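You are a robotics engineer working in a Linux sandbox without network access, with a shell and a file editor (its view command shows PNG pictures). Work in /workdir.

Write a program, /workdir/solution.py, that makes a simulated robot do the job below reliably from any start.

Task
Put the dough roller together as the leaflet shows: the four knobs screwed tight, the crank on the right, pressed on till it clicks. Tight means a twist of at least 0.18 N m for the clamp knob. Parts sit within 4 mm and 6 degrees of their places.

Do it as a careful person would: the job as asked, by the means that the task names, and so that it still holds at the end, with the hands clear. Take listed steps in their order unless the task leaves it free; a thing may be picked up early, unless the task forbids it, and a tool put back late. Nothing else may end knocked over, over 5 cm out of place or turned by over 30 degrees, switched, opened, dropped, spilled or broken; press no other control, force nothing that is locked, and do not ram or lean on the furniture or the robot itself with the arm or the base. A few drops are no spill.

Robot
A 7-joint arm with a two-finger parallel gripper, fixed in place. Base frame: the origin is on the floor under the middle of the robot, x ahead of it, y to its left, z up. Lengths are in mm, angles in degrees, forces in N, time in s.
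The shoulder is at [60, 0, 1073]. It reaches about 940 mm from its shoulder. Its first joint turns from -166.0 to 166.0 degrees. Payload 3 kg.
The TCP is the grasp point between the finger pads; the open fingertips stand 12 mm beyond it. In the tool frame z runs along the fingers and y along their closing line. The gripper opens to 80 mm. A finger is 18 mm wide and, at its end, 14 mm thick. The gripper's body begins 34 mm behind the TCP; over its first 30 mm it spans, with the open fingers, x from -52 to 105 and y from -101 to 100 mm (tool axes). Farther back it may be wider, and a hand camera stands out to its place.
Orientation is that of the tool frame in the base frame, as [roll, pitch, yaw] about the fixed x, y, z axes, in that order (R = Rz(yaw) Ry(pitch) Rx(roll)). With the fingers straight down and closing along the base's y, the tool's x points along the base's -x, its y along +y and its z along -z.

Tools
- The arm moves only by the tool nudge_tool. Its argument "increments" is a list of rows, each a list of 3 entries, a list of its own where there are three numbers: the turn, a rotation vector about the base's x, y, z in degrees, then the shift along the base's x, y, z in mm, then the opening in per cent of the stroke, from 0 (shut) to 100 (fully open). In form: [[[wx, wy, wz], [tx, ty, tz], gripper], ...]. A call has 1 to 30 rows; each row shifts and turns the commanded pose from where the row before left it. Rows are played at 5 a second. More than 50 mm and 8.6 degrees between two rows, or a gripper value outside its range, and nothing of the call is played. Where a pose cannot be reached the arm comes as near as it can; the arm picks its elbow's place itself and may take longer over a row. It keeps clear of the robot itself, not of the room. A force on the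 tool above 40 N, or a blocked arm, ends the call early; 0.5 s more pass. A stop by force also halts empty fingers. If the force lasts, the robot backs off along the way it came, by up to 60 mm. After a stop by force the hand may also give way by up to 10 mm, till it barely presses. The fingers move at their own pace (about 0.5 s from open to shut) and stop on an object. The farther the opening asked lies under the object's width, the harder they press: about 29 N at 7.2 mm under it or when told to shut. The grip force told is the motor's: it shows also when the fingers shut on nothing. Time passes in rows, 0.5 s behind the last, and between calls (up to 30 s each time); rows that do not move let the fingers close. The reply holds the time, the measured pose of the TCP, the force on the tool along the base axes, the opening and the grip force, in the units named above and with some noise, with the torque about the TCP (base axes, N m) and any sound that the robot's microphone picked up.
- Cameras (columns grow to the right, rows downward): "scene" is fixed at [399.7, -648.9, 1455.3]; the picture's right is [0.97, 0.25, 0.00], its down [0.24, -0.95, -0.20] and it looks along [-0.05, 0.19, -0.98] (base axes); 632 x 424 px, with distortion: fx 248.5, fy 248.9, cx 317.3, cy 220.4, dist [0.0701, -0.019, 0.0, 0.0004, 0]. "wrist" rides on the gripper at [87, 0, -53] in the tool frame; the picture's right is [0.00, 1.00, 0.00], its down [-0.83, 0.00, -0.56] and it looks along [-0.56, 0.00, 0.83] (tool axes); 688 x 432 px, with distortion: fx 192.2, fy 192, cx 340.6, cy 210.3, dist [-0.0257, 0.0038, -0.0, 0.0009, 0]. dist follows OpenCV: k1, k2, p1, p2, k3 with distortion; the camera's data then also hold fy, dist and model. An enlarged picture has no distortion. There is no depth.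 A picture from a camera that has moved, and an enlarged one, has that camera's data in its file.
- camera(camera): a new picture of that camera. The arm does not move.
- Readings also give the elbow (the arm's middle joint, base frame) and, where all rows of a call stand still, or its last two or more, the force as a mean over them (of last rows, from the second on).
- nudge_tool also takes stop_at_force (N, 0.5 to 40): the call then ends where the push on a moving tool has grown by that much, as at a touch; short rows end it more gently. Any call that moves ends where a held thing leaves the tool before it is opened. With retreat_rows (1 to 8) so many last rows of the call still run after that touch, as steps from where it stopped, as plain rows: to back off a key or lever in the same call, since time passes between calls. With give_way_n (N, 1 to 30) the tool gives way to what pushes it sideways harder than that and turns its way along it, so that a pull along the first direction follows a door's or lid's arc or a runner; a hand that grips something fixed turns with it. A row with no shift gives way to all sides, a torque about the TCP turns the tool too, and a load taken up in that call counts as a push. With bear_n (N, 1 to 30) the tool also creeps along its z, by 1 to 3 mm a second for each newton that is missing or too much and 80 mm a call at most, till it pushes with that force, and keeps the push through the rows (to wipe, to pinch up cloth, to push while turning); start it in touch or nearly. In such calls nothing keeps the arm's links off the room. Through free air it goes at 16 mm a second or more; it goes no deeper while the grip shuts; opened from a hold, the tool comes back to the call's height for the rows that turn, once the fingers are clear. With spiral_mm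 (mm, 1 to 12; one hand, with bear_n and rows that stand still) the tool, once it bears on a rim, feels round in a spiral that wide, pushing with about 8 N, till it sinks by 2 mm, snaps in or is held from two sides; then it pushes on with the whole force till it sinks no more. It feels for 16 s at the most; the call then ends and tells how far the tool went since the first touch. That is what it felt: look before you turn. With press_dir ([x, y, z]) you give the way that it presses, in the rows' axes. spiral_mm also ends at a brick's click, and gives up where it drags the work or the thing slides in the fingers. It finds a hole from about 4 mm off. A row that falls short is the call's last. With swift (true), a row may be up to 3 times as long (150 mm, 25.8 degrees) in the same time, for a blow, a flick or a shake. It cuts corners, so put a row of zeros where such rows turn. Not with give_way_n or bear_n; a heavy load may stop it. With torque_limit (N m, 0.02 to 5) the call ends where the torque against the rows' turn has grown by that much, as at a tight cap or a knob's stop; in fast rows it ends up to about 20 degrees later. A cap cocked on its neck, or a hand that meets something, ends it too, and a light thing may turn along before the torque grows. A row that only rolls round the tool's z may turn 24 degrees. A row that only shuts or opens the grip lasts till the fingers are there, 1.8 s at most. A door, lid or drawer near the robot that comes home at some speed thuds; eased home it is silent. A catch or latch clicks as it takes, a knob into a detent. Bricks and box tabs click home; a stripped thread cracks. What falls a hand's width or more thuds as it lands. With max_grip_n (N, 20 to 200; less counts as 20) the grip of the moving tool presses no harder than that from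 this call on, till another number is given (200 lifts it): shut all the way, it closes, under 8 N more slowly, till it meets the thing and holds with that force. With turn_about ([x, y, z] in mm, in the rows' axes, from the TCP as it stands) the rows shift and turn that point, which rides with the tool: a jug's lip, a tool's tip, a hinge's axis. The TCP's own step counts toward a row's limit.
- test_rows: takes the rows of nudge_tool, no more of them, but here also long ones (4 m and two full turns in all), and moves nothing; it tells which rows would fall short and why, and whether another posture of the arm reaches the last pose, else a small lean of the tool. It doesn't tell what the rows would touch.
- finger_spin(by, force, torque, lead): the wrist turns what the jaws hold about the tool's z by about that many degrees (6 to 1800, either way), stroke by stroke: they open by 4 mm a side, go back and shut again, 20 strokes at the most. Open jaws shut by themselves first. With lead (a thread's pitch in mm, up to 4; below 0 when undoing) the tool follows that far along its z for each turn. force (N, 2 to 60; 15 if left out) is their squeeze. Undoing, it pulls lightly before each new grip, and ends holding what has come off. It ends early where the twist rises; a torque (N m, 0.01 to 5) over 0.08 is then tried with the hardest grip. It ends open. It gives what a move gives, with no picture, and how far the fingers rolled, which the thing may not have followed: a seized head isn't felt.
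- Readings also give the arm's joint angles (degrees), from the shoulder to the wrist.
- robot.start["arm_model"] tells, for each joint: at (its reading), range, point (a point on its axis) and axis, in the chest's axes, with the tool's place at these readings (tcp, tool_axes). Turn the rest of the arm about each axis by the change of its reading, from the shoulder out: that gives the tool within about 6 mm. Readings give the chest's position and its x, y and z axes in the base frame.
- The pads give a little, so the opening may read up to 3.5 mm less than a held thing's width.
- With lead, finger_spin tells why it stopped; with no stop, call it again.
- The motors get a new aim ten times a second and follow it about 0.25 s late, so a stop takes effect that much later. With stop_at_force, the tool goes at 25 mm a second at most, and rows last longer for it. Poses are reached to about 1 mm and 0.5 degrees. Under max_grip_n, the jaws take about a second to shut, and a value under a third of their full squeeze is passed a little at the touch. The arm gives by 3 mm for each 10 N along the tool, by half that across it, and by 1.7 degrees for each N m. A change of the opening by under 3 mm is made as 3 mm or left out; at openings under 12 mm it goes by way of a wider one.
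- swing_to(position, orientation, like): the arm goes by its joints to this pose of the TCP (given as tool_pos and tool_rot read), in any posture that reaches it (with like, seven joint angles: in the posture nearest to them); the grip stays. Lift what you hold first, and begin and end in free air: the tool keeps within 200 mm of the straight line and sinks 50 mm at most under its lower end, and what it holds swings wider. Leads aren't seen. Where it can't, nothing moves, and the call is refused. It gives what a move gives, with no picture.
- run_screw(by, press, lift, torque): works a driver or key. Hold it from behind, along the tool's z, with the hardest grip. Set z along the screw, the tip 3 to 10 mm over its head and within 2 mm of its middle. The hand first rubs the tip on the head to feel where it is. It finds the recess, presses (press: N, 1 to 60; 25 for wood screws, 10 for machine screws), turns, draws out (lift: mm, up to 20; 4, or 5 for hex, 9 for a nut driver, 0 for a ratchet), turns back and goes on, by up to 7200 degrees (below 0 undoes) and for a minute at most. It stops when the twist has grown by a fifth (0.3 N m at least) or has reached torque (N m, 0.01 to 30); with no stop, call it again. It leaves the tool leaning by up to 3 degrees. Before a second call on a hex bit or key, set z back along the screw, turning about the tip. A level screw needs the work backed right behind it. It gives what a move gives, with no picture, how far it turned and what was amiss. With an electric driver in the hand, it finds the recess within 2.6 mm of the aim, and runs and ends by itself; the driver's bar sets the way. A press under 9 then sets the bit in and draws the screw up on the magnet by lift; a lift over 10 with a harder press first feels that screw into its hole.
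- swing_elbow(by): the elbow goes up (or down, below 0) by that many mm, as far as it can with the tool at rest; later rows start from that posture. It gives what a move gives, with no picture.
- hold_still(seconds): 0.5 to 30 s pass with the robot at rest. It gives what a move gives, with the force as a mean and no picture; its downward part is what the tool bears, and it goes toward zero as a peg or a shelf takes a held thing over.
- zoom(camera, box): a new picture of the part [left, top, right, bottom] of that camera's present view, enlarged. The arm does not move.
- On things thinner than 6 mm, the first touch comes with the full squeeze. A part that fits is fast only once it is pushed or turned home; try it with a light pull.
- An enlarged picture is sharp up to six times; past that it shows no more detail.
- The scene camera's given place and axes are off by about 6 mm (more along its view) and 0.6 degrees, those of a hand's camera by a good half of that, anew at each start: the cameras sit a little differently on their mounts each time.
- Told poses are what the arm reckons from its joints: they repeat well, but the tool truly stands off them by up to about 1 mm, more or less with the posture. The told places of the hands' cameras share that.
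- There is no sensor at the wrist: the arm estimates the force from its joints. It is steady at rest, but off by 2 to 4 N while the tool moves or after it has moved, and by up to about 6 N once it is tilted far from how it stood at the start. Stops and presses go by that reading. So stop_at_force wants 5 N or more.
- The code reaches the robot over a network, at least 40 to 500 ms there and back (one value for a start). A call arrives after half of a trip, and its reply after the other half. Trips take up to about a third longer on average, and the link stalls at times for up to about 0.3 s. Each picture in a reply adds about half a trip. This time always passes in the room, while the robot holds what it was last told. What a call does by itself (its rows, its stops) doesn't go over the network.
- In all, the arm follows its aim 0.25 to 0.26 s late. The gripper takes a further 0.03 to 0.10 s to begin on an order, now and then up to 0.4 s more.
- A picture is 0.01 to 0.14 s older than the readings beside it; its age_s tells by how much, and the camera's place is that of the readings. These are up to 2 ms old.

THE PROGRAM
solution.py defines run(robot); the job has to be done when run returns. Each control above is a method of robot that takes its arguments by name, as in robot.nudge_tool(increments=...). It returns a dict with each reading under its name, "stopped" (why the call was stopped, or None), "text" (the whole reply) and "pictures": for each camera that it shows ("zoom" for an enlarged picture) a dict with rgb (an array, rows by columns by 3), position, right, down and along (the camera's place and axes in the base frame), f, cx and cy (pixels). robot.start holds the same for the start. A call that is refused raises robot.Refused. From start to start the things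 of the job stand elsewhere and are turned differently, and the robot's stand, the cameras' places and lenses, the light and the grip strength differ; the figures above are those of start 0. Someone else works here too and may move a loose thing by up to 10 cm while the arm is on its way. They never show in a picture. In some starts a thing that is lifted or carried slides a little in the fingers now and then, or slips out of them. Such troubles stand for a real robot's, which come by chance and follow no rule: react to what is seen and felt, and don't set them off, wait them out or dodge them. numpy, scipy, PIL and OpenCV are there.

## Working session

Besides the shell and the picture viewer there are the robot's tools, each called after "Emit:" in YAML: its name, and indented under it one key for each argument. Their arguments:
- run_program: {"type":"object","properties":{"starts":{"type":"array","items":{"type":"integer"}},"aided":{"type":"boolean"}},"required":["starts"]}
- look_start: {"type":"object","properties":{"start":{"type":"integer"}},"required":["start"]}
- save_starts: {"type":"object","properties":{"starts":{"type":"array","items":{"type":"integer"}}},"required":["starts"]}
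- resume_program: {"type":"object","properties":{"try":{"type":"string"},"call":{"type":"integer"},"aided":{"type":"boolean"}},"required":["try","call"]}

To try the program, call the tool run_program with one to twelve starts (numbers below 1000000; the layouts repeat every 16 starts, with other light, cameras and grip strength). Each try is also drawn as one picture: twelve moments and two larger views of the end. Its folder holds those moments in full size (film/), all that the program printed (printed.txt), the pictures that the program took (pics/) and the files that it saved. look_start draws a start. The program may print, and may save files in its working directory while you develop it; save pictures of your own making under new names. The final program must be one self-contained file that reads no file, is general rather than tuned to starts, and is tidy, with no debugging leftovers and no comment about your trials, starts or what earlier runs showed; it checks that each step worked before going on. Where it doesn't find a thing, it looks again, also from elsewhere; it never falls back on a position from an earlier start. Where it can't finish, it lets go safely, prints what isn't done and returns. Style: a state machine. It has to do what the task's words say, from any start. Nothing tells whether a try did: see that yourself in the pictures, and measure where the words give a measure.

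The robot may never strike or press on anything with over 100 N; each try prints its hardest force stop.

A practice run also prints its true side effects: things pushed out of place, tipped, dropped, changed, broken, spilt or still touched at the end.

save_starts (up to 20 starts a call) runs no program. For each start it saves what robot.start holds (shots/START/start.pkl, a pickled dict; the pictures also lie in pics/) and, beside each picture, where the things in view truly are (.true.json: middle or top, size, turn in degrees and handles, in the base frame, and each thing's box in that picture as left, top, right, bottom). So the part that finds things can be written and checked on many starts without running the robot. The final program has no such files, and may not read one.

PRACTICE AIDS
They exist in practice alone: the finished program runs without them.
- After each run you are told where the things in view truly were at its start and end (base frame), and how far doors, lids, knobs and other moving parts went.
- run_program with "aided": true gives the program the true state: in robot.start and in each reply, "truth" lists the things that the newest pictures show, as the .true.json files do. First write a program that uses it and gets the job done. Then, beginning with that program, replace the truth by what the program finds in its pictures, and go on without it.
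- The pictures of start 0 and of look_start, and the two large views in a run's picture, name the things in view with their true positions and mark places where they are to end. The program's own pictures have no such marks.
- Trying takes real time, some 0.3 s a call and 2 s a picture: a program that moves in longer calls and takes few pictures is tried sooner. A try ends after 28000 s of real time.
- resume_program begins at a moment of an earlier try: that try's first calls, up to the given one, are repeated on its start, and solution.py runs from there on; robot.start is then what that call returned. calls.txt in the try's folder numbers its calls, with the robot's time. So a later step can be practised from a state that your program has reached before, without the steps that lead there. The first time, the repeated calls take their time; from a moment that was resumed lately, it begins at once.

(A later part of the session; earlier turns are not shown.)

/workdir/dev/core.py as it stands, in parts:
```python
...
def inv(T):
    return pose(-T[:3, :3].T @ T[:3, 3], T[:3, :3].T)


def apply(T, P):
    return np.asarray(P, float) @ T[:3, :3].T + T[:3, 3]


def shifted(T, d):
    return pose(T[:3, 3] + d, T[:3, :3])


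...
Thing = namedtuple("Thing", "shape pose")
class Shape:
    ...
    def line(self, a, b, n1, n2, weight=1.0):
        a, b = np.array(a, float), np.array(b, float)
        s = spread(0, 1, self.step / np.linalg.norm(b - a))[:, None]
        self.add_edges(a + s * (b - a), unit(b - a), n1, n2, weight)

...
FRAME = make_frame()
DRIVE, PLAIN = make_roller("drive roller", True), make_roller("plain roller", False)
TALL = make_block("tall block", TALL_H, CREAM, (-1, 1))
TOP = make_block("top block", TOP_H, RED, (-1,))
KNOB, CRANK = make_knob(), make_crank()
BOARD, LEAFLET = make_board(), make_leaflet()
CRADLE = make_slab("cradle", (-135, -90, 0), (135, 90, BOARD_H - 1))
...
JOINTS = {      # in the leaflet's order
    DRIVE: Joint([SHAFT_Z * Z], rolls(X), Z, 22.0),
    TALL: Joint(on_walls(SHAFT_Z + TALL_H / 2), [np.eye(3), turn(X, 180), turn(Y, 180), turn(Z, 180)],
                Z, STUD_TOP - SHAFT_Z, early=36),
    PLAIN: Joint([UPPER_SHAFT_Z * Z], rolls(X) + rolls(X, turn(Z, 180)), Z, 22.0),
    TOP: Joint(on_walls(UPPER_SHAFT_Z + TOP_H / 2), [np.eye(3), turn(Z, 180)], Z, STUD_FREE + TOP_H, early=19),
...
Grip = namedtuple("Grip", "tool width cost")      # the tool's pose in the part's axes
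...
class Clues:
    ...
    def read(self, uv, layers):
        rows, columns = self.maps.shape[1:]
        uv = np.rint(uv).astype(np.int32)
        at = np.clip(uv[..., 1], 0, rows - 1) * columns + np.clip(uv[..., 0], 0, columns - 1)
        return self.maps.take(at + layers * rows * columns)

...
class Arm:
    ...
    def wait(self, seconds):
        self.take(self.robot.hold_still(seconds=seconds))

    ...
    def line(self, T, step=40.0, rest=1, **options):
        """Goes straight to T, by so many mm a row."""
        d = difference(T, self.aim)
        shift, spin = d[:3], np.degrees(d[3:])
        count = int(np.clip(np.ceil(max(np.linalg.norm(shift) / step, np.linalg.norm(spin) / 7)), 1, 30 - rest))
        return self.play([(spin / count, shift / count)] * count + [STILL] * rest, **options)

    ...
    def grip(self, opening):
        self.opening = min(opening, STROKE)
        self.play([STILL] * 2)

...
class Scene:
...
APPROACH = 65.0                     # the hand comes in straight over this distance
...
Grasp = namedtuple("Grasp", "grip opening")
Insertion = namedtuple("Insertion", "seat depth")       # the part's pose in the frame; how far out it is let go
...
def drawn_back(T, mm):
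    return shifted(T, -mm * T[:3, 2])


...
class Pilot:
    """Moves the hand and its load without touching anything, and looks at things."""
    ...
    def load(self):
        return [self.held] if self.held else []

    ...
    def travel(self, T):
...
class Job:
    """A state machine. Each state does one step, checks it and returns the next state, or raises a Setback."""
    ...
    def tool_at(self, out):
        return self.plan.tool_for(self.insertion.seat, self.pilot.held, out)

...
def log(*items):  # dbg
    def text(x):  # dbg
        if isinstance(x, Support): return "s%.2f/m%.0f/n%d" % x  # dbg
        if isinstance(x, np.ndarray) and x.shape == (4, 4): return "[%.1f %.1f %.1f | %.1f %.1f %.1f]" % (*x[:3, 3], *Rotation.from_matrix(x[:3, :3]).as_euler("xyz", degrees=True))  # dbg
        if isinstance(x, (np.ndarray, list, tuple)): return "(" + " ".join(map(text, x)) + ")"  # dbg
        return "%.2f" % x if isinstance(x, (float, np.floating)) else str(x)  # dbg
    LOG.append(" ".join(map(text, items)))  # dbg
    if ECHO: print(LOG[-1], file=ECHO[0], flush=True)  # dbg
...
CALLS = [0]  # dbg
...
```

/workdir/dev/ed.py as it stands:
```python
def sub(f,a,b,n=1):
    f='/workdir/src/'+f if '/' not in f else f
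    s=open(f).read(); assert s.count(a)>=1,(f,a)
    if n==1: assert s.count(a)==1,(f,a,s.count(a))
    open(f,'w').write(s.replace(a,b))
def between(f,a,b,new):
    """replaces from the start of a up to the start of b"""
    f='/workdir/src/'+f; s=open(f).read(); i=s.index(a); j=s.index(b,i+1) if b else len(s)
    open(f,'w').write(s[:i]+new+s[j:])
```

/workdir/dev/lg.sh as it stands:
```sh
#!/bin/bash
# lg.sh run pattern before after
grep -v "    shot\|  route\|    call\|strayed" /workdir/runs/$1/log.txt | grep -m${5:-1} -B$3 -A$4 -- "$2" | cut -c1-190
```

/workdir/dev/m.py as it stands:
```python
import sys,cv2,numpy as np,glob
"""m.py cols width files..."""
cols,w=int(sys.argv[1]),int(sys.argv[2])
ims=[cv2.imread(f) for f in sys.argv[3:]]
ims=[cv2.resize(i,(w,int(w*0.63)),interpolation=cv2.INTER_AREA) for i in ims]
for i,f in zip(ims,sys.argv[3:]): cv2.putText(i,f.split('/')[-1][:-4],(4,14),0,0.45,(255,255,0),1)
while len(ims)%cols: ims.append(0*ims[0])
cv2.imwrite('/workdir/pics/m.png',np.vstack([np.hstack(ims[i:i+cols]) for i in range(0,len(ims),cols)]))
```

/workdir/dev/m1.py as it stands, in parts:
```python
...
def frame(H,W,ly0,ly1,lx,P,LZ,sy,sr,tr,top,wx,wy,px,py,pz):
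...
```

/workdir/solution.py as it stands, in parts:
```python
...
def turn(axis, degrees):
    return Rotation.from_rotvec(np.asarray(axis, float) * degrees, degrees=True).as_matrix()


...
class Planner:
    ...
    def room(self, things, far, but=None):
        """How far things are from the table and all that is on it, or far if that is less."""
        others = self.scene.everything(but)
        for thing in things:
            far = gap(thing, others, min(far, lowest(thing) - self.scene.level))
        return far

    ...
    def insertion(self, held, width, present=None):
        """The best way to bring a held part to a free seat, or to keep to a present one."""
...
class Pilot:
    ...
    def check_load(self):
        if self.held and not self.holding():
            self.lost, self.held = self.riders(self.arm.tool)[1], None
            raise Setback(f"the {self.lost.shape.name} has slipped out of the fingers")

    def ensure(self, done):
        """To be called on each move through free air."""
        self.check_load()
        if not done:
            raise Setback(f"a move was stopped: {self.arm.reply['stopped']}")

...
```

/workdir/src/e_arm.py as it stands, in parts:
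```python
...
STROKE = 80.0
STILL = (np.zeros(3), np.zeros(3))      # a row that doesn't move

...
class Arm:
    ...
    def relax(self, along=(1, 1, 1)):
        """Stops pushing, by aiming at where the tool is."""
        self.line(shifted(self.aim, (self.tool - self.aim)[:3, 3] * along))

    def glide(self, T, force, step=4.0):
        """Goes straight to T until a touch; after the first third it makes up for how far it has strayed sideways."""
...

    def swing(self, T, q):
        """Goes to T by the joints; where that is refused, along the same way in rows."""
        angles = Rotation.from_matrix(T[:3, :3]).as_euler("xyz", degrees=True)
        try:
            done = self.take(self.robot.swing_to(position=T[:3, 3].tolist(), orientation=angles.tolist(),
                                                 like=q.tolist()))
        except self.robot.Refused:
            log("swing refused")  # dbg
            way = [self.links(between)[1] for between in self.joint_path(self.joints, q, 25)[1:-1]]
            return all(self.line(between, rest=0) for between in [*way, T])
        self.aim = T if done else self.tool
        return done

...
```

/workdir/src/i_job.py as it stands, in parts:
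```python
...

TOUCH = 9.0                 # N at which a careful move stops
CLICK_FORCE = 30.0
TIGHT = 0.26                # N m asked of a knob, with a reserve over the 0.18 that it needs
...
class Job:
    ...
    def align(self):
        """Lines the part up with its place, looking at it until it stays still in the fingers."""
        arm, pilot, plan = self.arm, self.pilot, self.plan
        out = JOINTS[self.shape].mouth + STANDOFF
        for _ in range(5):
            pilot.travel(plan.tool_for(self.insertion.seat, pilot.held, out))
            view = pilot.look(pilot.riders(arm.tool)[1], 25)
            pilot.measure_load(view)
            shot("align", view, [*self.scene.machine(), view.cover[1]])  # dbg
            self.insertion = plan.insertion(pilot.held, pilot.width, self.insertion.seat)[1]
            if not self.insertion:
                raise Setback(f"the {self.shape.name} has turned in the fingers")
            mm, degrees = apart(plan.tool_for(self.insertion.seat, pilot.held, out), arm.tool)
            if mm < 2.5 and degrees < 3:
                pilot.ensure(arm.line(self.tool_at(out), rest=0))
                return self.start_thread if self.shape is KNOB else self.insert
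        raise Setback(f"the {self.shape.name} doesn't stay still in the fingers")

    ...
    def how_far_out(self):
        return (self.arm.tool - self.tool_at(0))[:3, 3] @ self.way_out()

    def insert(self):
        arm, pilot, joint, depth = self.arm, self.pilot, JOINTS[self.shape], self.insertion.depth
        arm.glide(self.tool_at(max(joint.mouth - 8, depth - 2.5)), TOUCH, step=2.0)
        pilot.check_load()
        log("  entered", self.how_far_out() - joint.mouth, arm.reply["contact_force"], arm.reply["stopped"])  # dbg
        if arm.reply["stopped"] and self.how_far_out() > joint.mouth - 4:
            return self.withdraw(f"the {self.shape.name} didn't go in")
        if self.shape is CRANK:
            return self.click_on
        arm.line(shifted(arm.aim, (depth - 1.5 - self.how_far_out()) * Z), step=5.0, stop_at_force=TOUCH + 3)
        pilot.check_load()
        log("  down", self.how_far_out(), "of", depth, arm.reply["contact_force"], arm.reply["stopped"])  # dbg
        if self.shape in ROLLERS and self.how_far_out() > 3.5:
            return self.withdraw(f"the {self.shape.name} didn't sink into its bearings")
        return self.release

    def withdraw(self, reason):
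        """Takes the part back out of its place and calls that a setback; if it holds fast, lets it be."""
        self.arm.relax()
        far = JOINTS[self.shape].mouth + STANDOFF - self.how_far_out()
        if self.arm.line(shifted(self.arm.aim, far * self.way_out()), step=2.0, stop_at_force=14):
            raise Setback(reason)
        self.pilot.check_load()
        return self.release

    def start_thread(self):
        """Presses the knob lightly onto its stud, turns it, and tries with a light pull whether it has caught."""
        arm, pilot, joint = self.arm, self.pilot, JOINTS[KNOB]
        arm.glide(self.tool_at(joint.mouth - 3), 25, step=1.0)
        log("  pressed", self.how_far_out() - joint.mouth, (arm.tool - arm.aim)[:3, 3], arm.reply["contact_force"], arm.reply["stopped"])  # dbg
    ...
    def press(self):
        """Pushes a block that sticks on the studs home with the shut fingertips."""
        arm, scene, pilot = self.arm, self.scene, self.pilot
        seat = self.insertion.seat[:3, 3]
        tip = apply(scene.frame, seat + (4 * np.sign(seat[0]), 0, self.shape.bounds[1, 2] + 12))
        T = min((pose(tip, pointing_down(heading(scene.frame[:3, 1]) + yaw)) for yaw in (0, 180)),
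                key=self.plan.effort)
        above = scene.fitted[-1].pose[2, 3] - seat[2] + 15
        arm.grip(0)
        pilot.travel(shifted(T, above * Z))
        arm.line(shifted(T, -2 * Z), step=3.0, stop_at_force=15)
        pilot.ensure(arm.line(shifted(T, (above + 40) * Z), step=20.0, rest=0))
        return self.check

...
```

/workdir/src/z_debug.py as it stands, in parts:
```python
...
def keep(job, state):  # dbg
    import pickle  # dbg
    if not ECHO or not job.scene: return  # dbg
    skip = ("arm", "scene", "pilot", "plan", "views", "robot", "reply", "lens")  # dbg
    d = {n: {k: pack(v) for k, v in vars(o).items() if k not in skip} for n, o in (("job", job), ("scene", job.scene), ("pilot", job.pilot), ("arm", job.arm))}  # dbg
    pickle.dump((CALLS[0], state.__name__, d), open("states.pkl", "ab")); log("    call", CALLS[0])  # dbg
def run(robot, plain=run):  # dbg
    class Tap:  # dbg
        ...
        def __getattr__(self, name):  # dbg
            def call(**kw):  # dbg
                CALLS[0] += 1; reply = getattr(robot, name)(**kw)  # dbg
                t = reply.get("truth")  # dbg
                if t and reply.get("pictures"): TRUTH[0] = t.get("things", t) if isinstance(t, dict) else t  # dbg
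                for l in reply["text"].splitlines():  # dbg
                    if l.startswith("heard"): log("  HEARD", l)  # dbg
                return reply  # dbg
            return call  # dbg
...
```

```bash
cd /workdir && cat > dev/resume_tail.py <<'EOF'


def unpack(x):
    shapes = {s.name: s for s in (FRAME, DRIVE, PLAIN, TALL, TOP, KNOB, CRANK, BOARD, LEAFLET, CRADLE)}
    if isinstance(x, tuple) and len(x) and isinstance(x[0], str):
        if x[0] == "THING": return Thing(shapes[x[1]], x[2])
        if x[0] == "SHAPE": return shapes[x[1]]
        if x[0] == "INS": return Insertion(*x[1:])
        if x[0] == "GRASP": return Grasp(Grip(*x[1]), x[2])
    if isinstance(x, list): return [unpack(y) for y in x]
    if isinstance(x, dict): return {shapes[k]: unpack(v) for k, v in x.items()}
    return x


def restore(robot):
    import pickle
    f = open("/workdir/runs/%s/states.pkl" % RESUME[0], "rb"); best = None
    while True:
        try: item = pickle.load(f)
        except EOFError: break
        if item[0] == RESUME[1]: best = item
    _, name, d = best
    CALLS[0] = RESUME[1]
    arm = Arm.__new__(Arm); arm.robot = robot
    vars(arm).update({k: unpack(v) for k, v in d["arm"].items()})
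    arm.lens = robot.camera(camera="wrist")["pictures"]["wrist"]; arm.wait(0.5)
    scene = Scene(None, None); vars(scene).update({k: unpack(v) for k, v in d["scene"].items()})
    pilot = Pilot(arm, scene); vars(pilot).update({k: unpack(v) for k, v in d["pilot"].items()})
    real = Arm.__init__; Arm.__init__ = lambda s, r: None
    job = Job(robot); Arm.__init__ = real
    vars(job).update({k: unpack(v) for k, v in d["job"].items()})
    job.arm, job.scene, job.pilot, job.plan, job.views = arm, scene, pilot, pilot.plan, []
    return job, getattr(job, name)


def resumed(robot):
    job, state = restore(robot)
    if "experiment" in globals(): return experiment(job)
    job.find_frame, first = state, job.find_frame
    if STOP:
        plain_step = job.next_step
        def next_step():
            STOP[0] -= 1
            return plain_step() if STOP[0] > 0 else None
        job.next_step = next_step
    job.run()


def run(robot, wrap=run):
    wrap(robot, resumed)
EOF
cat > build.py <<'EOF'
"""build.py [-|--final|experiment.py|--resume RUN CALL [experiment.py|parts]]: concatenates src/*.py into dev/core.py and solution.py"""
import sys,glob
core=''.join(open(f).read() for f in sorted(glob.glob('/workdir/src/[a-z]_*.py')))
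open('/workdir/dev/core.py','w').write(core)
a=sys.argv[1:]
if a==['--final']:
    open('/workdir/solution.py','w').write('\n'.join(l for l in core.split('\n') if not l.endswith('# dbg')).rstrip()+'\n')
elif a[:1]==['--resume']:
    x=a[3] if len(a)>3 else ''
    open('/workdir/solution.py','w').write(core+'\nRESUME=(%r,%s)\nSTOP=%s\n'%(a[1],a[2],[int(x)] if x.isdigit() else [])+(open(x).read() if x.endswith('.py') else '')+open('/workdir/dev/resume_tail.py').read())
elif a!=['-']:
    open('/workdir/solution.py','w').write(open(a[0]).read() if a else core)
EOF
cat > dev/x1.py <<'EOF'
def experiment(job):
    """maps where the block passes the stud tips and the shoulder, and tries a spiral"""
    arm, F = job.arm, job.scene.frame[:3, :3]
    mouth = JOINTS[job.shape].mouth
    def rel(): return F.T @ (arm.tool - job.tool_at(mouth))[:3, 3]
    def aim(): return F.T @ (arm.aim - job.tool_at(mouth))[:3, 3]
    def go(x, y, z, **kw): return arm.line(shifted(job.tool_at(mouth), F @ (x, y, z)), **kw)
    go(0, 0, 3, step=3.0)
    go(0, 0, -1.5, step=2.0)
    log("pressed", rel(), arm.reply["contact_force"])
    t0 = time.time()
    for k in range(1, 40):
        r, a = 0.42 * np.sqrt(k), 3.3 * np.sqrt(k)
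        go(r * np.cos(a), r * np.sin(a), -1.5, rest=0)
        log(k, "aim", aim(), "tool", rel(), arm.reply["contact_force"], time.time() - t0, arm.reply["t"])
        if rel()[2] < -0.9: break
    x, y, _ = rel()
    go(x, y, -10, step=3.0, stop_at_force=9)
    log("in", rel(), arm.reply["contact_force"], arm.reply["stopped"])
    for dx, dy in ((2.5, 0), (0, 0), (-2.5, 0), (0, 0), (0, 2.5), (0, 0), (0, -2.5), (0, 0)):
        go(x + dx, y + dy, -10, step=1.0)
        log("side", aim(), rel(), F.T @ arm.reply["contact_force"])
    go(x, y, -14.7, step=2.0)
    log("shoulder", rel(), arm.reply["contact_force"])
    for k in range(1, 30):
        r, a = 0.3 * np.sqrt(k), 3.3 * np.sqrt(k)
        if rel()[2] < -14.2: break
        go(x + r * np.cos(a), y + r * np.sin(a), -14.7, rest=0)
        log(k, "aim", aim(), "tool", rel(), arm.reply["contact_force"])
    x, y, _ = rel()
    go(x, y, -25, step=3.0, stop_at_force=9)
    log("in", rel(), arm.reply["contact_force"], arm.reply["stopped"])
    for dx, dy in ((1.8, 0), (0, 0), (-1.8, 0), (0, 0), (0, 1.8), (0, 0), (0, -1.8), (0, 0)):
        go(x + dx, y + dy, -25, step=1.0)
        log("side", aim(), rel(), F.T @ arm.reply["contact_force"])
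EOF
python3 build.py --resume 026_start20 100 dev/x1.py
```

```text
(no output)
```

Emit:
resume_program:
  try: "026_start20"
  call: 100
  aided: true

```text
start 20: the program ran to its end; ended at 199 s after 33 calls; force stops 0; side effects: wj middle1 is still touched; picture: runs/027_start20/film.png
truly, at the start (base frame, mm): roller frame middle [359.0, 354.0, 812.0], turned -49.0 degrees; drive roller middle [185.0, 587.0, 768.0], turned -55.0 degrees; plain roller middle [132.0, 648.0, 768.0], turned -55.0 degrees; tall bearing block middle [575.0, 250.0, 769.0], turned 70.0 degrees; top bearing block middle [478.0, 228.0, 758.0], turned -41.0 degrees; tall bearing block middle [652.0, 319.0, 769.0], turned -164.0 degrees; top bearing block middle [520.0, 192.0, 758.0], turned -41.0 degrees; clamp knob middle [544.0, 121.0, 758.0], turned -40.0 degrees; clamp knob middle [577.0, 97.0, 758.0], turned -41.0 degrees; clamp knob middle [586.0, 172.0, 758.0], turned -124.0 degrees; clamp knob middle [661.0, 168.0, 758.0], turned 45.0 degrees; crank middle [674.0, 204.0, 757.0], turned -12.0 degrees; parts board middle [578.0, 221.0, 751.0], turned -41.0 degrees
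truly, at the end (base frame, mm): roller frame middle [359.0, 354.0, 812.0], turned -49.0 degrees; drive roller middle [364.0, 347.0, 815.0], turned -139.0 degrees; plain roller middle [132.0, 647.0, 768.0], turned -55.0 degrees; tall bearing block middle [575.0, 250.0, 769.0], turned 70.0 degrees; top bearing block middle [478.0, 228.0, 758.0], turned -41.0 degrees; tall bearing block middle [416.0, 287.0, 880.0], turned -49.0 degrees; top bearing block middle [520.0, 192.0, 758.0], turned -41.0 degrees; clamp knob middle [544.0, 121.0, 758.0], turned -40.0 degrees; clamp knob middle [577.0, 97.0, 758.0], turned -41.0 degrees; clamp knob middle [586.0, 172.0, 758.0], turned -124.0 degrees; clamp knob middle [661.0, 168.0, 758.0], turned 45.0 degrees; crank middle [674.0, 204.0, 757.0], turned -12.0 degrees; parts board middle [578.0, 221.0, 751.0], turned -41.0 degrees; roller cradle middle [163.0, 621.0, 747.0], turned -55.0 degrees
truly, parts that move: kitchen light switch slides from 0 (shut) to 4 (open) mm: -0 at the start, -0 to -0 on the way, -0 at the end
cpu 0 wall 153
```

```bash
cd /workdir && cat runs/027_start20/log.txt | cut -c1-170
```

```text
pressed (-0.06 0.39 -0.15) (1.70 2.70 3.00)
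1 aim (-0.41 -0.07 -1.50) tool (-0.49 -0.57 -1.05) (0.10 2.30 -1.00) 0.88 167.50
in (-0.48 -0.71 -10.05) (1.90 1.00 -2.40) None
side (2.01 -0.57 -10.00) (-0.20 -0.69 -10.05) (-5.35 3.60 -2.40)
side (-0.49 -0.57 -10.00) (-0.42 -0.63 -10.25) (-0.04 2.69 -1.80)
side (-2.99 -0.57 -10.00) (-1.90 -0.80 -9.75) (3.34 2.00 -2.10)
side (-0.49 -0.57 -10.00) (-0.33 -0.84 -9.75) (1.09 0.64 -1.00)
side (-0.49 1.93 -10.00) (-0.35 -0.56 -10.05) (-0.64 -5.15 1.60)
side (-0.49 -0.57 -10.00) (-0.47 -0.85 -10.15) (0.17 1.71 -0.50)
side (-0.49 -3.07 -10.00) (-0.38 -2.26 -9.85) (-1.32 2.74 -0.40)
side (-0.49 -0.57 -10.00) (-0.32 -0.98 -9.95) (-0.87 0.22 -1.50)
shoulder (-0.42 -0.63 -13.05) (-1.00 0.70 2.90)
1 aim (-0.79 -0.61 -14.70) tool (-0.42 -0.63 -13.05) (0.40 1.70 2.20)
2 aim (-0.51 -0.99 -14.70) tool (-0.42 -0.63 -13.05) (0.30 1.50 2.20)
3 aim (-0.06 -0.84 -14.70) tool (-0.42 -0.63 -13.05) (0.40 1.40 2.10)
4 aim (0.08 -0.38 -14.70) tool (-0.42 -0.63 -13.05) (-0.50 0.90 3.10)
5 aim (-0.19 0.03 -14.70) tool (-0.35 -0.56 -13.05) (-2.80 0.40 6.20)
6 aim (-0.66 0.15 -14.70) tool (-0.35 -0.56 -13.05) (-2.80 0.60 5.90)
7 aim (-1.10 -0.06 -14.70) tool (-0.49 -0.57 -13.05) (-0.30 -1.20 6.30)
8 aim (-1.34 -0.49 -14.70) tool (-0.56 -0.64 -13.05) (-0.90 -1.50 6.90)
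9 aim (-1.29 -0.98 -14.70) tool (-1.35 -1.55 -15.75) (0.60 0.40 0.30)
in (-1.22 -1.39 -25.05) (1.50 -2.00 -2.20) None
side (0.45 -1.55 -25.00) (-0.16 -1.25 -25.25) (-3.53 -0.24 -0.90)
side (-1.35 -1.55 -25.00) (-0.30 -1.26 -25.35) (0.01 0.92 -0.80)
side (-3.15 -1.55 -25.00) (-1.77 -1.57 -25.45) (5.24 1.14 -0.50)
side (-1.35 -1.55 -25.00) (-1.49 -1.56 -25.55) (1.67 1.46 -0.30)
side (-1.35 0.25 -25.00) (-1.41 -0.70 -25.45) (1.94 -1.43 -0.60)
side (-1.35 -1.55 -25.00) (-0.73 -1.29 -24.45) (1.60 1.53 0.30)
side (-1.35 -3.35 -25.00) (-0.82 -2.01 -24.45) (0.90 3.46 0.20)
side (-1.35 -1.55 -25.00) (-0.90 -1.94 -24.65) (1.80 0.69 -0.40)
```

```bash
cd /workdir && sed -n 322,338p runs/026_start22/log.txt | cut -c1-250; awk '$1>=250 && $1<=275' runs/026_start22/calls.txt | cut -c1-220; echo; dev/lg.sh 026_start23 "fingers met" 10 3; dev/lg.sh 026_start23 "arm was blocked" 8 6 2
```

```text
  examined top block s0.94/m360/n2 (-0.04 0.06 15.32) 0.47 err(0.7 0.3 1.3)
    shot 46 check
    shot 47 check
SETBACK the top block isn't home
STATE press 407.90 cpu 72 wall 618
    call 266
  route up 0.00 down 40.00 to [546.4 -356.2 919.2 | 180.0 0.0 111.5]
SETBACK a move was stopped: stopped in row 2: the force on the tool passed its limit at 40 N (the readings are from after the stop); the commanded pose is now the measured one
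STATE recover 419.30 cpu 72 wall 632
    call 271
STATE check 422.50 cpu 72 wall 637
    call 273
  route up 0.00 down 0.00 to [541.9 -344.5 1032.1 | 180.0 15.0 98.4]
  route up 0.00 down 0.00 to [556.5 -442.8 1005.6 | 180.0 -25.0 98.4]
  frame s0.80/m520/n2 (-0.91 -0.23 0.02) err(-0.1 -0.2 0.5)
  examined top block s0.75/m160/n2 (-1.09 0.42 1.77) 2.42 err(0.9 -0.9 1.7)
    shot 48 check
250 387.9 s nudge_tool
251 388.8 s swing_to
252 390.1 s nudge_tool
253 390.3 s zoom
254 391.7 s nudge_tool
255 393.2 s nudge_tool
256 395.3 s nudge_tool
257 396.6 s nudge_tool
258 397.7 s nudge_tool
259 398.9 s nudge_tool
260 401.1 s nudge_tool
261 402.8 s swing_to
262 403.9 s nudge_tool
263 404.0 s zoom
264 406.8 s swing_to
265 407.9 s nudge_tool
266 408.1 s zoom
267 409.9 s nudge_tool
268 414.0 s swing_to
269 415.3 s nudge_tool
270 418.4 s nudge_tool
271 419.3 s nudge_tool
272 420.4 s nudge_tool
273 422.5 s nudge_tool
274 424.1 s swing_to
275 425.2 s nudge_tool

STATE release 128.00 cpu 54 wall 268
STATE check 132.30 cpu 54 wall 273
  frame s0.89/m1038/n2 (-0.32 0.07 0.05) err(0.1 -0.1 0.2)
  examined drive roller s0.83/m603/n2 (0.88 -0.56 -0.25) 0.08 err(-0.2 -0.8 -0.5)
STATE next_step 137.90 cpu 54 wall 279
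STATE choose 137.90 cpu 54 wall 279
  seen tall block [488.2 -747.9 748.1 | -79.2 89.9 48.8] s0.86/m262/n2 0.97 err(0.2 0.1 0.1)
  grasp 7.01 [-9.4 0.0 9.4 | 180.0 45.0 180.0] 76 80.00
STATE pick 145.50 cpu 55 wall 286
  last look s0.89/m152/n1 (0.26 0.45) err(0.2 0.1 0.1)
SETBACK the fingers met something at the tall block
STATE recover 155.40 cpu 55 wall 294
STATE next_step 158.60 cpu 55 wall 297
STATE search 158.60 cpu 55 wall 297
  frame s0.94/m489/n2 (-0.18 0.27 -0.04) err(0.1 -0.0 0.2)
  examined tall block s0.91/m198/n2 (0.07 0.19 -0.28) 0.20 err(0.1 -0.3 -0.5)
STATE next_step 226.30 cpu 61 wall 392
STATE choose 226.30 cpu 61 wall 392
  seen tall block [488.5 -748.1 748.1 | -136.2 89.8 -8.1] s0.86/m265/n2 1.00 err(0.5 -0.1 0.1)
  grasp 7.07 [-9.4 0.0 9.4 | 180.0 45.0 180.0] 76 80.00
STATE pick 235.40 cpu 62 wall 400
  last look s0.91/m159/n1 (0.69 0.54) err(0.5 -0.1 0.1)
SETBACK a move was stopped: stopped in row 2: the arm was blocked; the commanded pose is now the measured one
STATE recover 243.30 cpu 62 wall 407
STATE next_step 246.50 cpu 62 wall 411
STATE choose 246.50 cpu 62 wall 411
  seen tall block [488.5 -747.8 747.9 | 123.3 89.7 -108.8] s0.86/m249/n2 0.97 err(0.5 0.2 -0.1)
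  grasp 7.81 [-9.7 0.0 5.6 | 180.0 60.0 180.0] 76 80.00
STATE pick 254.80 cpu 63 wall 419
--
  grasp 3.42 [56.0 6.9 36.0 | 0.0 60.0 -90.0] 20 32
STATE pick 838.60 cpu 100 wall 1337
  last look s0.89/m161/n1 (0.42 0.59) err(-0.4 -0.3 0.3)
  gripped (-0.16 -0.37 -0.10) 19.10 of 20
STATE lift 851.00 cpu 100 wall 1348
STATE carry 854.00 cpu 100 wall 1351
  in hand s0.84/m107/n1 s0.84/m107/n1 moved (0.39 -0.30 -0.23 -0.10 0.08 -0.49) w 19.10 err(0.0 1.1 0.6)
STATE put_down 854.00 cpu 101 wall 1353
SETBACK a move was stopped: stopped in row 5: the arm was blocked; the commanded pose is now the measured one
STATE recover 860.20 cpu 101 wall 1361
STATE carry 863.00 cpu 101 wall 1367
  in hand s0.87/m115/n1 s0.87/m116/n1 moved (0.06 0.07 -0.03 -0.17 0.20 0.01) w 19.10 err(-0.2 0.9 -0.5)
STATE put_down 863.00 cpu 101 wall 1369
  in hand s0.87/m114/n1 s0.87/m116/n1 moved (0.01 -0.01 0.01 0.11 -0.13 -0.07) w 19.10 err(0.3 1.1 0.1)
STATE next_step 871.90 cpu 102 wall 1385
```

```bash
cd /workdir && ls runs/026_start23/pics | wc -l; ls runs/026_start23/pics | head -5; ls runs/026_start23/film; sed -n 88,99p runs/026_start23/log.txt | cut -c1-200; sed -n 168,180p runs/026_start23/log.txt | cut -c1-200;  sed -n 570,580p runs/026_start23/log.txt | cut -c1-200; cat > dev/st.py <<'EOF'
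import sys,pickle,numpy as np
np.set_printoptions(precision=1,suppress=True,linewidth=200)
def states(run):
    f=open('/workdir/runs/%s/states.pkl'%run,'rb'); out=[]
    while True:
        try: out.append(pickle.load(f))
        except EOFError: return out
if __name__=='__main__':
    for c,n,d in states(sys.argv[1]):
        if int(sys.argv[2])<=c<=int(sys.argv[3]): a=d['arm']; print(c,n,a['tool'][:3,3],a['tool'][:3,2].round(2).tolist(),a['joints'],a['width'])
EOF
python3 dev/st.py 026_start23 75 90; python3 dev/st.py 026_start23 138 156;  python3 dev/st.py 026_start22 260 275; python3 -c "
import pickle;print(pickle.load(open('/workdir/shots/0/start.pkl','rb'))['arm_model']['range'])"
```

```text
228
000_scene.json
000_scene.png
000_wrist.json
000_wrist.png
002_zoom.json
00_0s.png
01_30s.png
02_96s.png
03_122s.png
04_153s.png
05_194s.png
06_271s.png
07_339s.png
08_419s.png
09_581s.png
10_842s.png
11_948s.png
  seen tall block [488.2 -747.9 748.1 | -79.2 89.9 48.8] s0.86/m262/n2 0.97 err(0.2 0.1 0.1)
    shot 13 near
    shot 14 near
  grasp 7.01 [-9.4 0.0 9.4 | 180.0 45.0 180.0] 76 80.00
STATE pick 145.50 cpu 55 wall 286
    call 81
  route up 0.00 down 40.00 to [454.0 -704.3 803.5 | -179.8 -45.0 -52.1]
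  last look s0.89/m152/n1 (0.26 0.45) err(0.2 0.1 0.1)
    shot 15 last
SETBACK the fingers met something at the tall block
STATE recover 155.40 cpu 55 wall 294
    call 87
  seen tall block [488.5 -748.1 748.1 | -136.2 89.8 -8.1] s0.86/m265/n2 1.00 err(0.5 -0.1 0.1)
    shot 25 near
    shot 26 near
  grasp 7.07 [-9.4 0.0 9.4 | 180.0 45.0 180.0] 76 80.00
STATE pick 235.40 cpu 62 wall 400
    call 139
  route up 0.00 down 40.00 to [454.2 -704.5 803.4 | -179.8 -45.1 -52.1]
  last look s0.91/m159/n1 (0.69 0.54) err(0.5 -0.1 0.1)
    shot 27 last
SETBACK a move was stopped: stopped in row 2: the arm was blocked; the commanded pose is now the measured one
STATE recover 243.30 cpu 62 wall 407
    call 144
STATE next_step 246.50 cpu 62 wall 411
    call 461
  in hand s0.84/m107/n1 s0.84/m107/n1 moved (0.39 -0.30 -0.23 -0.10 0.08 -0.49) w 19.10 err(0.0 1.1 0.6)
    shot 81 held
STATE put_down 854.00 cpu 101 wall 1353
    call 462
  route up 58.93 down 80.00 to [408.9 -654.2 801.7 | 180.0 30.0 115.8]
SETBACK a move was stopped: stopped in row 5: the arm was blocked; the commanded pose is now the measured one
STATE recover 860.20 cpu 101 wall 1361
    call 465
STATE carry 863.00 cpu 101 wall 1367
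    call 467
75 next_step [ 581.5 -359.6  938.4] [-0.28, -0.31, -0.91] [-21.2  26.6  -8.6 102.4 -23.9  59.3 -63. ] 48.4
75 choose [ 581.5 -359.6  938.4] [-0.28, -0.31, -0.91] [-21.2  26.6  -8.6 102.4 -23.9  59.3 -63. ] 48.4
81 pick [ 449.8 -736.1  940.9] [0.25, -0.07, -0.97] [-66.8  63.    5.8  41.7   6.8  66.  -51.8] 48.4
87 recover [ 470.3 -725.2  777.9] [0.43, -0.56, -0.71] [ -72.7   69.7   13.3   72.6  -23.3   -4.8 -176.7] 79.9
89 next_step [ 442.1 -689.   823.6] [0.43, -0.56, -0.71] [ -73.5   55.9   10.4   91.6  -24.6  -11.  -172.8] 79.9
89 search [ 442.1 -689.   823.6] [0.43, -0.56, -0.71] [ -73.5   55.9   10.4   91.6  -24.6  -11.  -172.8] 79.9
139 pick [ 509.6 -664.8  871.9] [-0.11, -0.41, -0.91] [ -50.1   53.2   -4.6   71.6  -24.3   42.2 -110.9] 23.8
144 recover [ 467.1 -724.   779.5] [0.44, -0.56, -0.7] [ -72.9   69.1   13.4   74.   -21.8   -6.1 -178.4] 79.9
146 next_step [ 438.7 -687.3  824.7] [0.44, -0.56, -0.7] [ -73.9   55.5   10.8   92.7  -23.   -12.1 -174.8] 79.9
146 choose [ 438.7 -687.3  824.7] [0.44, -0.56, -0.7] [ -73.9   55.5   10.8   92.7  -23.   -12.1 -174.8] 79.9
152 pick [ 482.9 -736.3  898.2] [0.13, -0.22, -0.97] [-60.   65.7  -0.3  44.1   0.2  55.5  -0.1] 79.9
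260 check [ 541.3 -356.   958.1] [-0.01, -0.01, -1.0] [ -39.    16.     2.7  114.9   -1.6   49.2 -146.9] 23.7
266 press [ 532.4 -368.3 1031. ] [0.15, 0.21, -0.97] [ -43.7   11.7    2.   109.7   16.4   61.1 -103.5] 23.7
271 recover [ 546.4 -355.9  890.1] [-0.0, -0.0, -1.0] [-39.1  23.1   3.  115.7  -1.8  41.3  33.5] 0.0
273 check [ 546.7 -354.6  955.8] [-0.0, 0.0, -1.0] [-38.8  16.8   2.8 114.1  -1.   49.1  33.1] 0.0
[[-164.0, 164.0], [-99.0, 99.0], [-164.0, 164.0], [6.0, 174.0], [-164.0, 164.0], [-33.0, 179.0], [-209.0, 119.0]]
```

```bash
cd /workdir && python3 dev/m.py 2 688 runs/026_start23/film/04_153s.png runs/026_start23/s015_last.jpg runs/026_start23/film/10_842s.png runs/026_start23/s013_near.jpg; grep -n "large" runs/026_start23/log.txt;  python3 dev/st.py 026_start23 460 468
```

```text
6:  large leaflet [860.2 -570.0 741.7 | -0.0 -0.0 -142.8] s0.79/m332/n1 err(-7.3 -2.3 1.7)
29:  large board [353.8 -650.8 739.9 | -0.0 0.0 -135.3] s0.85/m409/n3 err(-0.2 0.2 -0.1)
461 carry [ 327.7 -785.1  822.8] [0.08, -0.32, -0.94] [-69.   62.5  -3.1  63.2   1.4  35.1  31.3] 19.1
462 put_down [ 327.7 -785.1  822.8] [0.08, -0.32, -0.94] [-69.   62.5  -3.1  63.2   1.4  35.1  31.3] 19.1
465 recover [ 409.1 -654.7  802.7] [0.22, -0.45, -0.87] [-60.2  48.3  -2.  100.   -1.6   1.7   4.9] 19.1
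467 carry [ 409.2 -654.6  816.8] [0.22, -0.45, -0.87] [-60.2  46.4  -2.  101.   -1.6   2.8   4.9] 19.1
468 put_down [ 409.2 -654.6  816.8] [0.22, -0.45, -0.87] [-60.2  46.4  -2.  101.   -1.6   2.8   4.9] 19.1
```

View /workdir/pics/m.png

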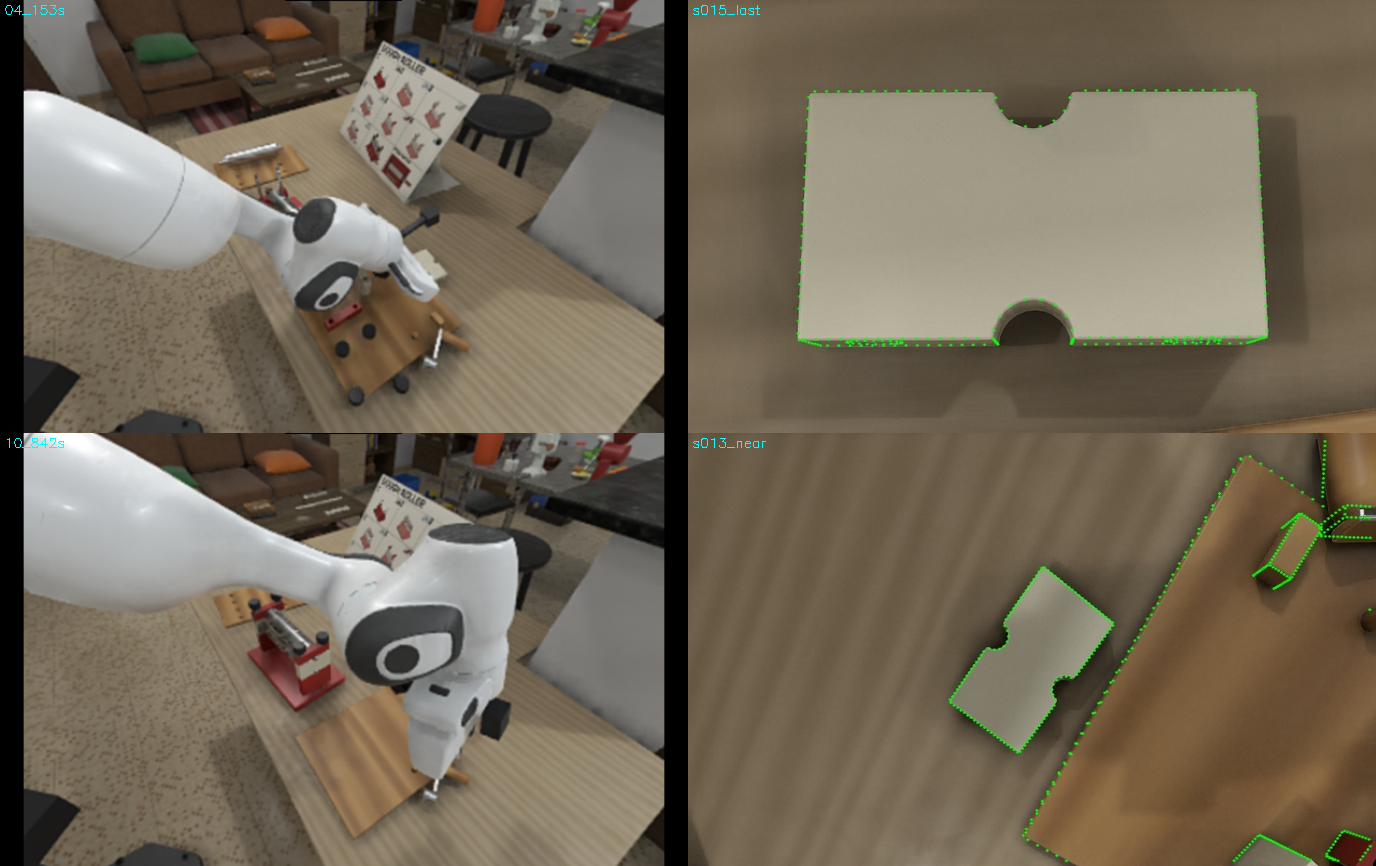

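```bash
cd /workdir && cat > /tmp/e.py <<'EOF'
import sys; sys.path.insert(0,'/workdir/dev')
from ed import *
sub('e_arm.py','''STILL = (np''','''TOUCH = 9.0                             # N at which a careful move stops
STILL = (np''')
sub('i_job.py','''TOUCH = 9.0                 # N at which a careful move stops
''','')
sub('e_arm.py','''    def swing(self, T, q):''','''    def feel_round(self):
        """Bears lightly on what is under the tool and slides about in a spiral; true as soon as the tool sinks."""
        level = self.tool[2, 3]
        centre = shifted(self.aim, (level - 1.6 - self.aim[2, 3]) * Z)
        for radius in 0.73 * np.sqrt(np.arange(25)):
            free = self.line(shifted(centre, radius * turn(Z, 280 * radius) @ X), rest=0)
            log("    feel", (self.aim - centre)[:3, 3], (self.tool - centre)[:3, 3], self.reply["contact_force"])  # dbg
            if not free or self.tool[2, 3] < level - 0.9:
                break
        self.relax()
        return self.tool[2, 3] < level - 0.9

    def lower(self, height):
        """Goes straight down to a height and feels its way past what catches it; true if it gets near there."""
        for _ in range(5):
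            self.line(shifted(self.aim, (height - self.aim[2, 3]) * Z), step=5.0, stop_at_force=TOUCH + 2)
            log("  lowered", self.tool[2, 3] - height, self.reply["contact_force"], self.reply["stopped"])  # dbg
            if self.tool[2, 3] < height + 4 or not self.feel_round():
                break
        return self.tool[2, 3] < height + 4

    def swing(self, T, q):''')
between('i_job.py','    def insert(self):','    def withdraw(','''    def insert(self):
        """Lays a roller into its bearings, or slips the crank's socket over the shaft's end."""
        arm, pilot, joint = self.arm, self.pilot, JOINTS[self.shape]
        arm.glide(self.tool_at(joint.mouth - 8), TOUCH, step=2.0)
        pilot.check_load()
        log("  entered", self.how_far_out() - joint.mouth, arm.reply["contact_force"], arm.reply["stopped"])  # dbg
        if arm.reply["stopped"] and self.how_far_out() > joint.mouth - 4:
            return self.withdraw(f"the {self.shape.name} didn't go in")
        if self.shape is CRANK:
            return self.click_on
        arm.line(shifted(arm.aim, (-1.5 - self.how_far_out()) * Z), step=5.0, stop_at_force=TOUCH + 3)
        pilot.check_load()
        log("  down", self.how_far_out(), arm.reply["contact_force"], arm.reply["stopped"])  # dbg
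        if self.how_far_out() > 3.5:
            return self.withdraw(f"the {self.shape.name} didn't sink into its bearings")
        return self.release

    def slide_on(self):
        """Lowers a block along its studs, as far as the fingers have room."""
        arm, joint = self.arm, JOINTS[self.shape]
        arm.glide(self.tool_at(joint.mouth - 4), TOUCH, step=2.0)
        log("  entered", self.how_far_out() - joint.mouth, arm.reply["contact_force"], arm.reply["stopped"])  # dbg
        arm.lower(self.tool_at(self.insertion.depth - 1.5)[2, 3])
        self.pilot.check_load()
        if self.how_far_out() > joint.mouth - 4:
            return self.withdraw(f"the {self.shape.name} didn't go onto the studs")
        return self.release

''')
sub('i_job.py','''return self.start_thread if self.shape is KNOB else self.insert''','''return {KNOB: self.start_thread, TALL: self.slide_on, TOP: self.slide_on}.get(self.shape, self.insert)''')
sub('i_job.py','''        arm.line(shifted(T, -2 * Z), step=3.0, stop_at_force=15)
        pilot.ensure(arm.line(shifted(T, (above + 40) * Z), step=20.0, rest=0))
''','''        arm.lower(T[2, 3] - 1.5)
        pilot.ensure(arm.line(shifted(arm.aim, 45 * Z), step=10.0, rest=0))
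''')
sub('i_job.py','"""Pushes a block that sticks on the studs home with the shut fingertips."""','"""Works a block that sticks on the studs home with the shut fingertips."""')
sub('z_debug.py','''                return reply  # dbg''','''                if reply.get("stopped") and ("blocked" in reply["stopped"] or "limit at" in reply["stopped"]): log("  STOP", name, str(kw)[:300], reply["text"].replace("\\n", " | "))  # dbg
                return reply  # dbg''')
EOF
python3 /tmp/e.py && python3 build.py --resume 026_start22 266 1 && python3 -c "import ast;ast.parse(open('solution.py').read())"
```

```text
(no output)
```

Emit:
resume_program:
  try: "026_start22"
  call: 266
  aided: true

```text
start 22: the program crashed; ended at 410 s after 2 calls; force stops 0; side effects: none; picture: runs/028_start22/film.png
truly, at the start (base frame, mm): roller frame middle [460.0, -390.0, 812.0], turned -158.0 degrees; drive roller middle [670.0, -260.0, 768.0], turned -133.0 degrees; plain roller middle [717.0, -195.0, 768.0], turned -133.0 degrees; tall bearing block middle [240.0, -657.0, 769.0], turned 40.0 degrees; top bearing block middle [290.0, -530.0, 758.0], turned -96.0 degrees; tall bearing block middle [327.0, -752.0, 765.0], turned 90.0 degrees; top bearing block middle [223.0, -555.0, 758.0], turned -135.0 degrees; clamp knob middle [162.0, -566.0, 758.0], turned -135.0 degrees; clamp knob middle [114.0, -610.0, 758.0], turned -56.0 degrees; clamp knob middle [289.0, -637.0, 758.0], turned 106.0 degrees; clamp knob middle [165.0, -646.0, 758.0], turned -135.0 degrees; crank middle [235.0, -709.0, 784.0], turned -45.0 degrees; roller cradle middle [698.0, -231.0, 747.0], turned -132.0 degrees
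truly, at the end (base frame, mm): roller frame middle [460.0, -390.0, 812.0], turned -158.0 degrees; drive roller middle [453.0, -393.0, 815.0], turned 112.0 degrees; plain roller middle [462.0, -389.0, 857.0], turned 112.0 degrees; tall bearing block middle [542.0, -358.0, 836.0], turned -158.0 degrees; top bearing block middle [542.0, -358.0, 881.0], turned 22.0 degrees; tall bearing block middle [378.0, -423.0, 836.0], turned -158.0 degrees; top bearing block middle [223.0, -555.0, 758.0], turned -135.0 degrees; clamp knob middle [162.0, -566.0, 758.0], turned -135.0 degrees; clamp knob middle [114.0, -610.0, 758.0], turned -56.0 degrees; clamp knob middle [289.0, -637.0, 758.0], turned 106.0 degrees; clamp knob middle [165.0, -646.0, 758.0], turned -135.0 degrees; crank middle [235.0, -709.0, 784.0], turned -45.0 degrees; roller cradle middle [698.0, -231.0, 747.0], turned -132.0 degrees; leaflet middle [800.0, -594.0, 873.0], turned -141.0 degrees
Traceback (most recent call last):
  File "solution.py", line 2192, in run
    wrap(robot, resumed)
    ~~~~^^^^^^^^^^^^^^^^
  File "solution.py", line 2138, in run
    plain(Tap())  # dbg
    ~~~~~^^^^^^^
  File "solution.py", line 2188, in resumed
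    job.run()
    ~~~~~~~^^
  File "solution.py", line 1642, in run
    keep(self, state)  # dbg
    ~~~~^^^^^^^^^^^^^
  File "solution.py", line 2123, in keep
    pickle.dump((CALLS[0], state.__name__, d), open("states.pkl", "ab")); log("    call", CALLS[0])  # dbg
    ~~~~~~~~~~~^^^^^^^^^^^^^^^^^^^^^^^^^^^^^^^^^^^^^^^^^^^^^^^^^^^^^^^^^
_pickle.PicklingError: Can't pickle <class '<run_path>.Job'>: import of module '<run_path>' failed
```

```bash
cd /workdir && sed -i 's/"robot", "reply", "lens")/"robot", "reply", "lens", "find_frame", "next_step")/' src/z_debug.py && python3 build.py --resume 026_start22 266 1
```

```text
(no output)
```

Emit:
resume_program:
  try: "026_start22"
  call: 266
  aided: true

```text
start 22: the program ran to its end; ended at 442 s after 24 calls; force stops 0; side effects: none; picture: runs/029_start22/film.png
truly, at the start (base frame, mm): roller frame middle [460.0, -390.0, 812.0], turned -158.0 degrees; drive roller middle [670.0, -260.0, 768.0], turned -133.0 degrees; plain roller middle [717.0, -195.0, 768.0], turned -133.0 degrees; tall bearing block middle [240.0, -657.0, 769.0], turned 40.0 degrees; top bearing block middle [290.0, -530.0, 758.0], turned -96.0 degrees; tall bearing block middle [327.0, -752.0, 765.0], turned 90.0 degrees; top bearing block middle [223.0, -555.0, 758.0], turned -135.0 degrees; clamp knob middle [162.0, -566.0, 758.0], turned -135.0 degrees; clamp knob middle [114.0, -610.0, 758.0], turned -56.0 degrees; clamp knob middle [289.0, -637.0, 758.0], turned 106.0 degrees; clamp knob middle [165.0, -646.0, 758.0], turned -135.0 degrees; crank middle [235.0, -709.0, 784.0], turned -45.0 degrees; roller cradle middle [698.0, -231.0, 747.0], turned -132.0 degrees
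truly, at the end (base frame, mm): roller frame middle [460.0, -390.0, 812.0], turned -158.0 degrees; drive roller middle [453.0, -393.0, 815.0], turned 112.0 degrees; plain roller middle [462.0, -389.0, 857.0], turned 112.0 degrees; tall bearing block middle [542.0, -358.0, 836.0], turned -158.0 degrees; top bearing block middle [542.0, -357.0, 867.0], turned 22.0 degrees; tall bearing block middle [378.0, -423.0, 836.0], turned -158.0 degrees; top bearing block middle [223.0, -555.0, 758.0], turned -135.0 degrees; clamp knob middle [162.0, -566.0, 758.0], turned -135.0 degrees; clamp knob middle [114.0, -610.0, 758.0], turned -56.0 degrees; clamp knob middle [289.0, -637.0, 758.0], turned 106.0 degrees; clamp knob middle [165.0, -646.0, 758.0], turned -135.0 degrees; crank middle [235.0, -709.0, 784.0], turned -45.0 degrees; roller cradle middle [698.0, -231.0, 747.0], turned -132.0 degrees; leaflet middle [800.0, -594.0, 873.0], turned -141.0 degrees
Setback: the top block isn't home
Not done: 1 x top block, 4 x knob, 1 x crank still to be fitted.
cpu 1 wall 31
```

```bash
cd /workdir && cat runs/029_start22/log.txt | cut -c1-400
```

```text
STATE press 409.60 cpu 0 wall 1
    call 268
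  route up 0.00 down 40.00 to [546.4 -356.2 919.2 | 180.0 0.0 111.5]
  lowered 2.83 (-1.50 1.20 4.70) None
STATE check 420.30 cpu 0 wall 11
    call 273
  route up 0.00 down 0.00 to [541.9 -344.5 1032.1 | 180.0 15.0 98.4]
  route up 0.00 down 0.00 to [556.5 -442.8 1005.6 | 180.0 -25.0 98.4]
  frame s0.89/m655/n2 (-0.34 -0.52 0.18) err(0.4 -0.5 0.5)
  examined top block s0.79/m183/n2 (-0.87 -0.41 3.41) 1.33 err(0.9 -0.3 3.4)
    shot 1 check
    shot 2 check
SETBACK the top block isn't home
STATE press 426.80 cpu 1 wall 17
    call 279
  route up 0.00 down 40.00 to [545.9 -356.5 907.3 | 180.0 0.0 111.7]
  lowered 2.63 (-4.70 0.90 7.70) None
STATE check 435.40 cpu 1 wall 25
    call 284
  route up 0.00 down 0.00 to [492.5 -427.2 993.7 | 180.0 -25.0 53.5]
  route up 0.00 down 0.00 to [551.6 -347.3 1020.2 | 180.0 15.0 53.5]
  frame s0.72/m428/n2 (-0.77 0.31 -0.21) err(-0.3 -0.1 0.5)
  examined top block s0.85/m239/n2 (-0.78 0.17 1.24) 0.60 err(0.3 -0.8 1.2)
    shot 3 check
    shot 4 check
STATE next_step 441.40 cpu 1 wall 31
    call 290
```

```bash
cd /workdir && cat > dev/x2.py <<'EOF'
def experiment(job):
    arm, pilot = job.arm, job.pilot
    (shape, seen), (grip, opening) = job.part, job.grasp
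    T = seen @ grip.tool
    arm.grip(opening)
    pilot.travel(drawn_back(T, APPROACH))
    def st(tag): log(tag, (arm.tool - arm.aim)[:3, 3], apply(inv(T), arm.tool[:3, 3]), arm.joints, arm.reply["contact_force"], arm.reply["wrist_torque"], arm.reply["t"], arm.reply["stopped"])
    st("start")
    for mm, step in ((30, 20.0), (65, 10.0), (30, 10.0), (65, 10.0)):
        arm.line(drawn_back(T, mm), step=step, rest=0); st("fast %d %d" % (mm, step))
        arm.wait(1.0); st("   rest")
    for mm in range(60, 5, -5):
        arm.line(drawn_back(T, mm), step=5.0); st("at %d" % mm)
EOF
python3 build.py --resume 026_start23 139 dev/x2.py
```

```text
(no output)
```

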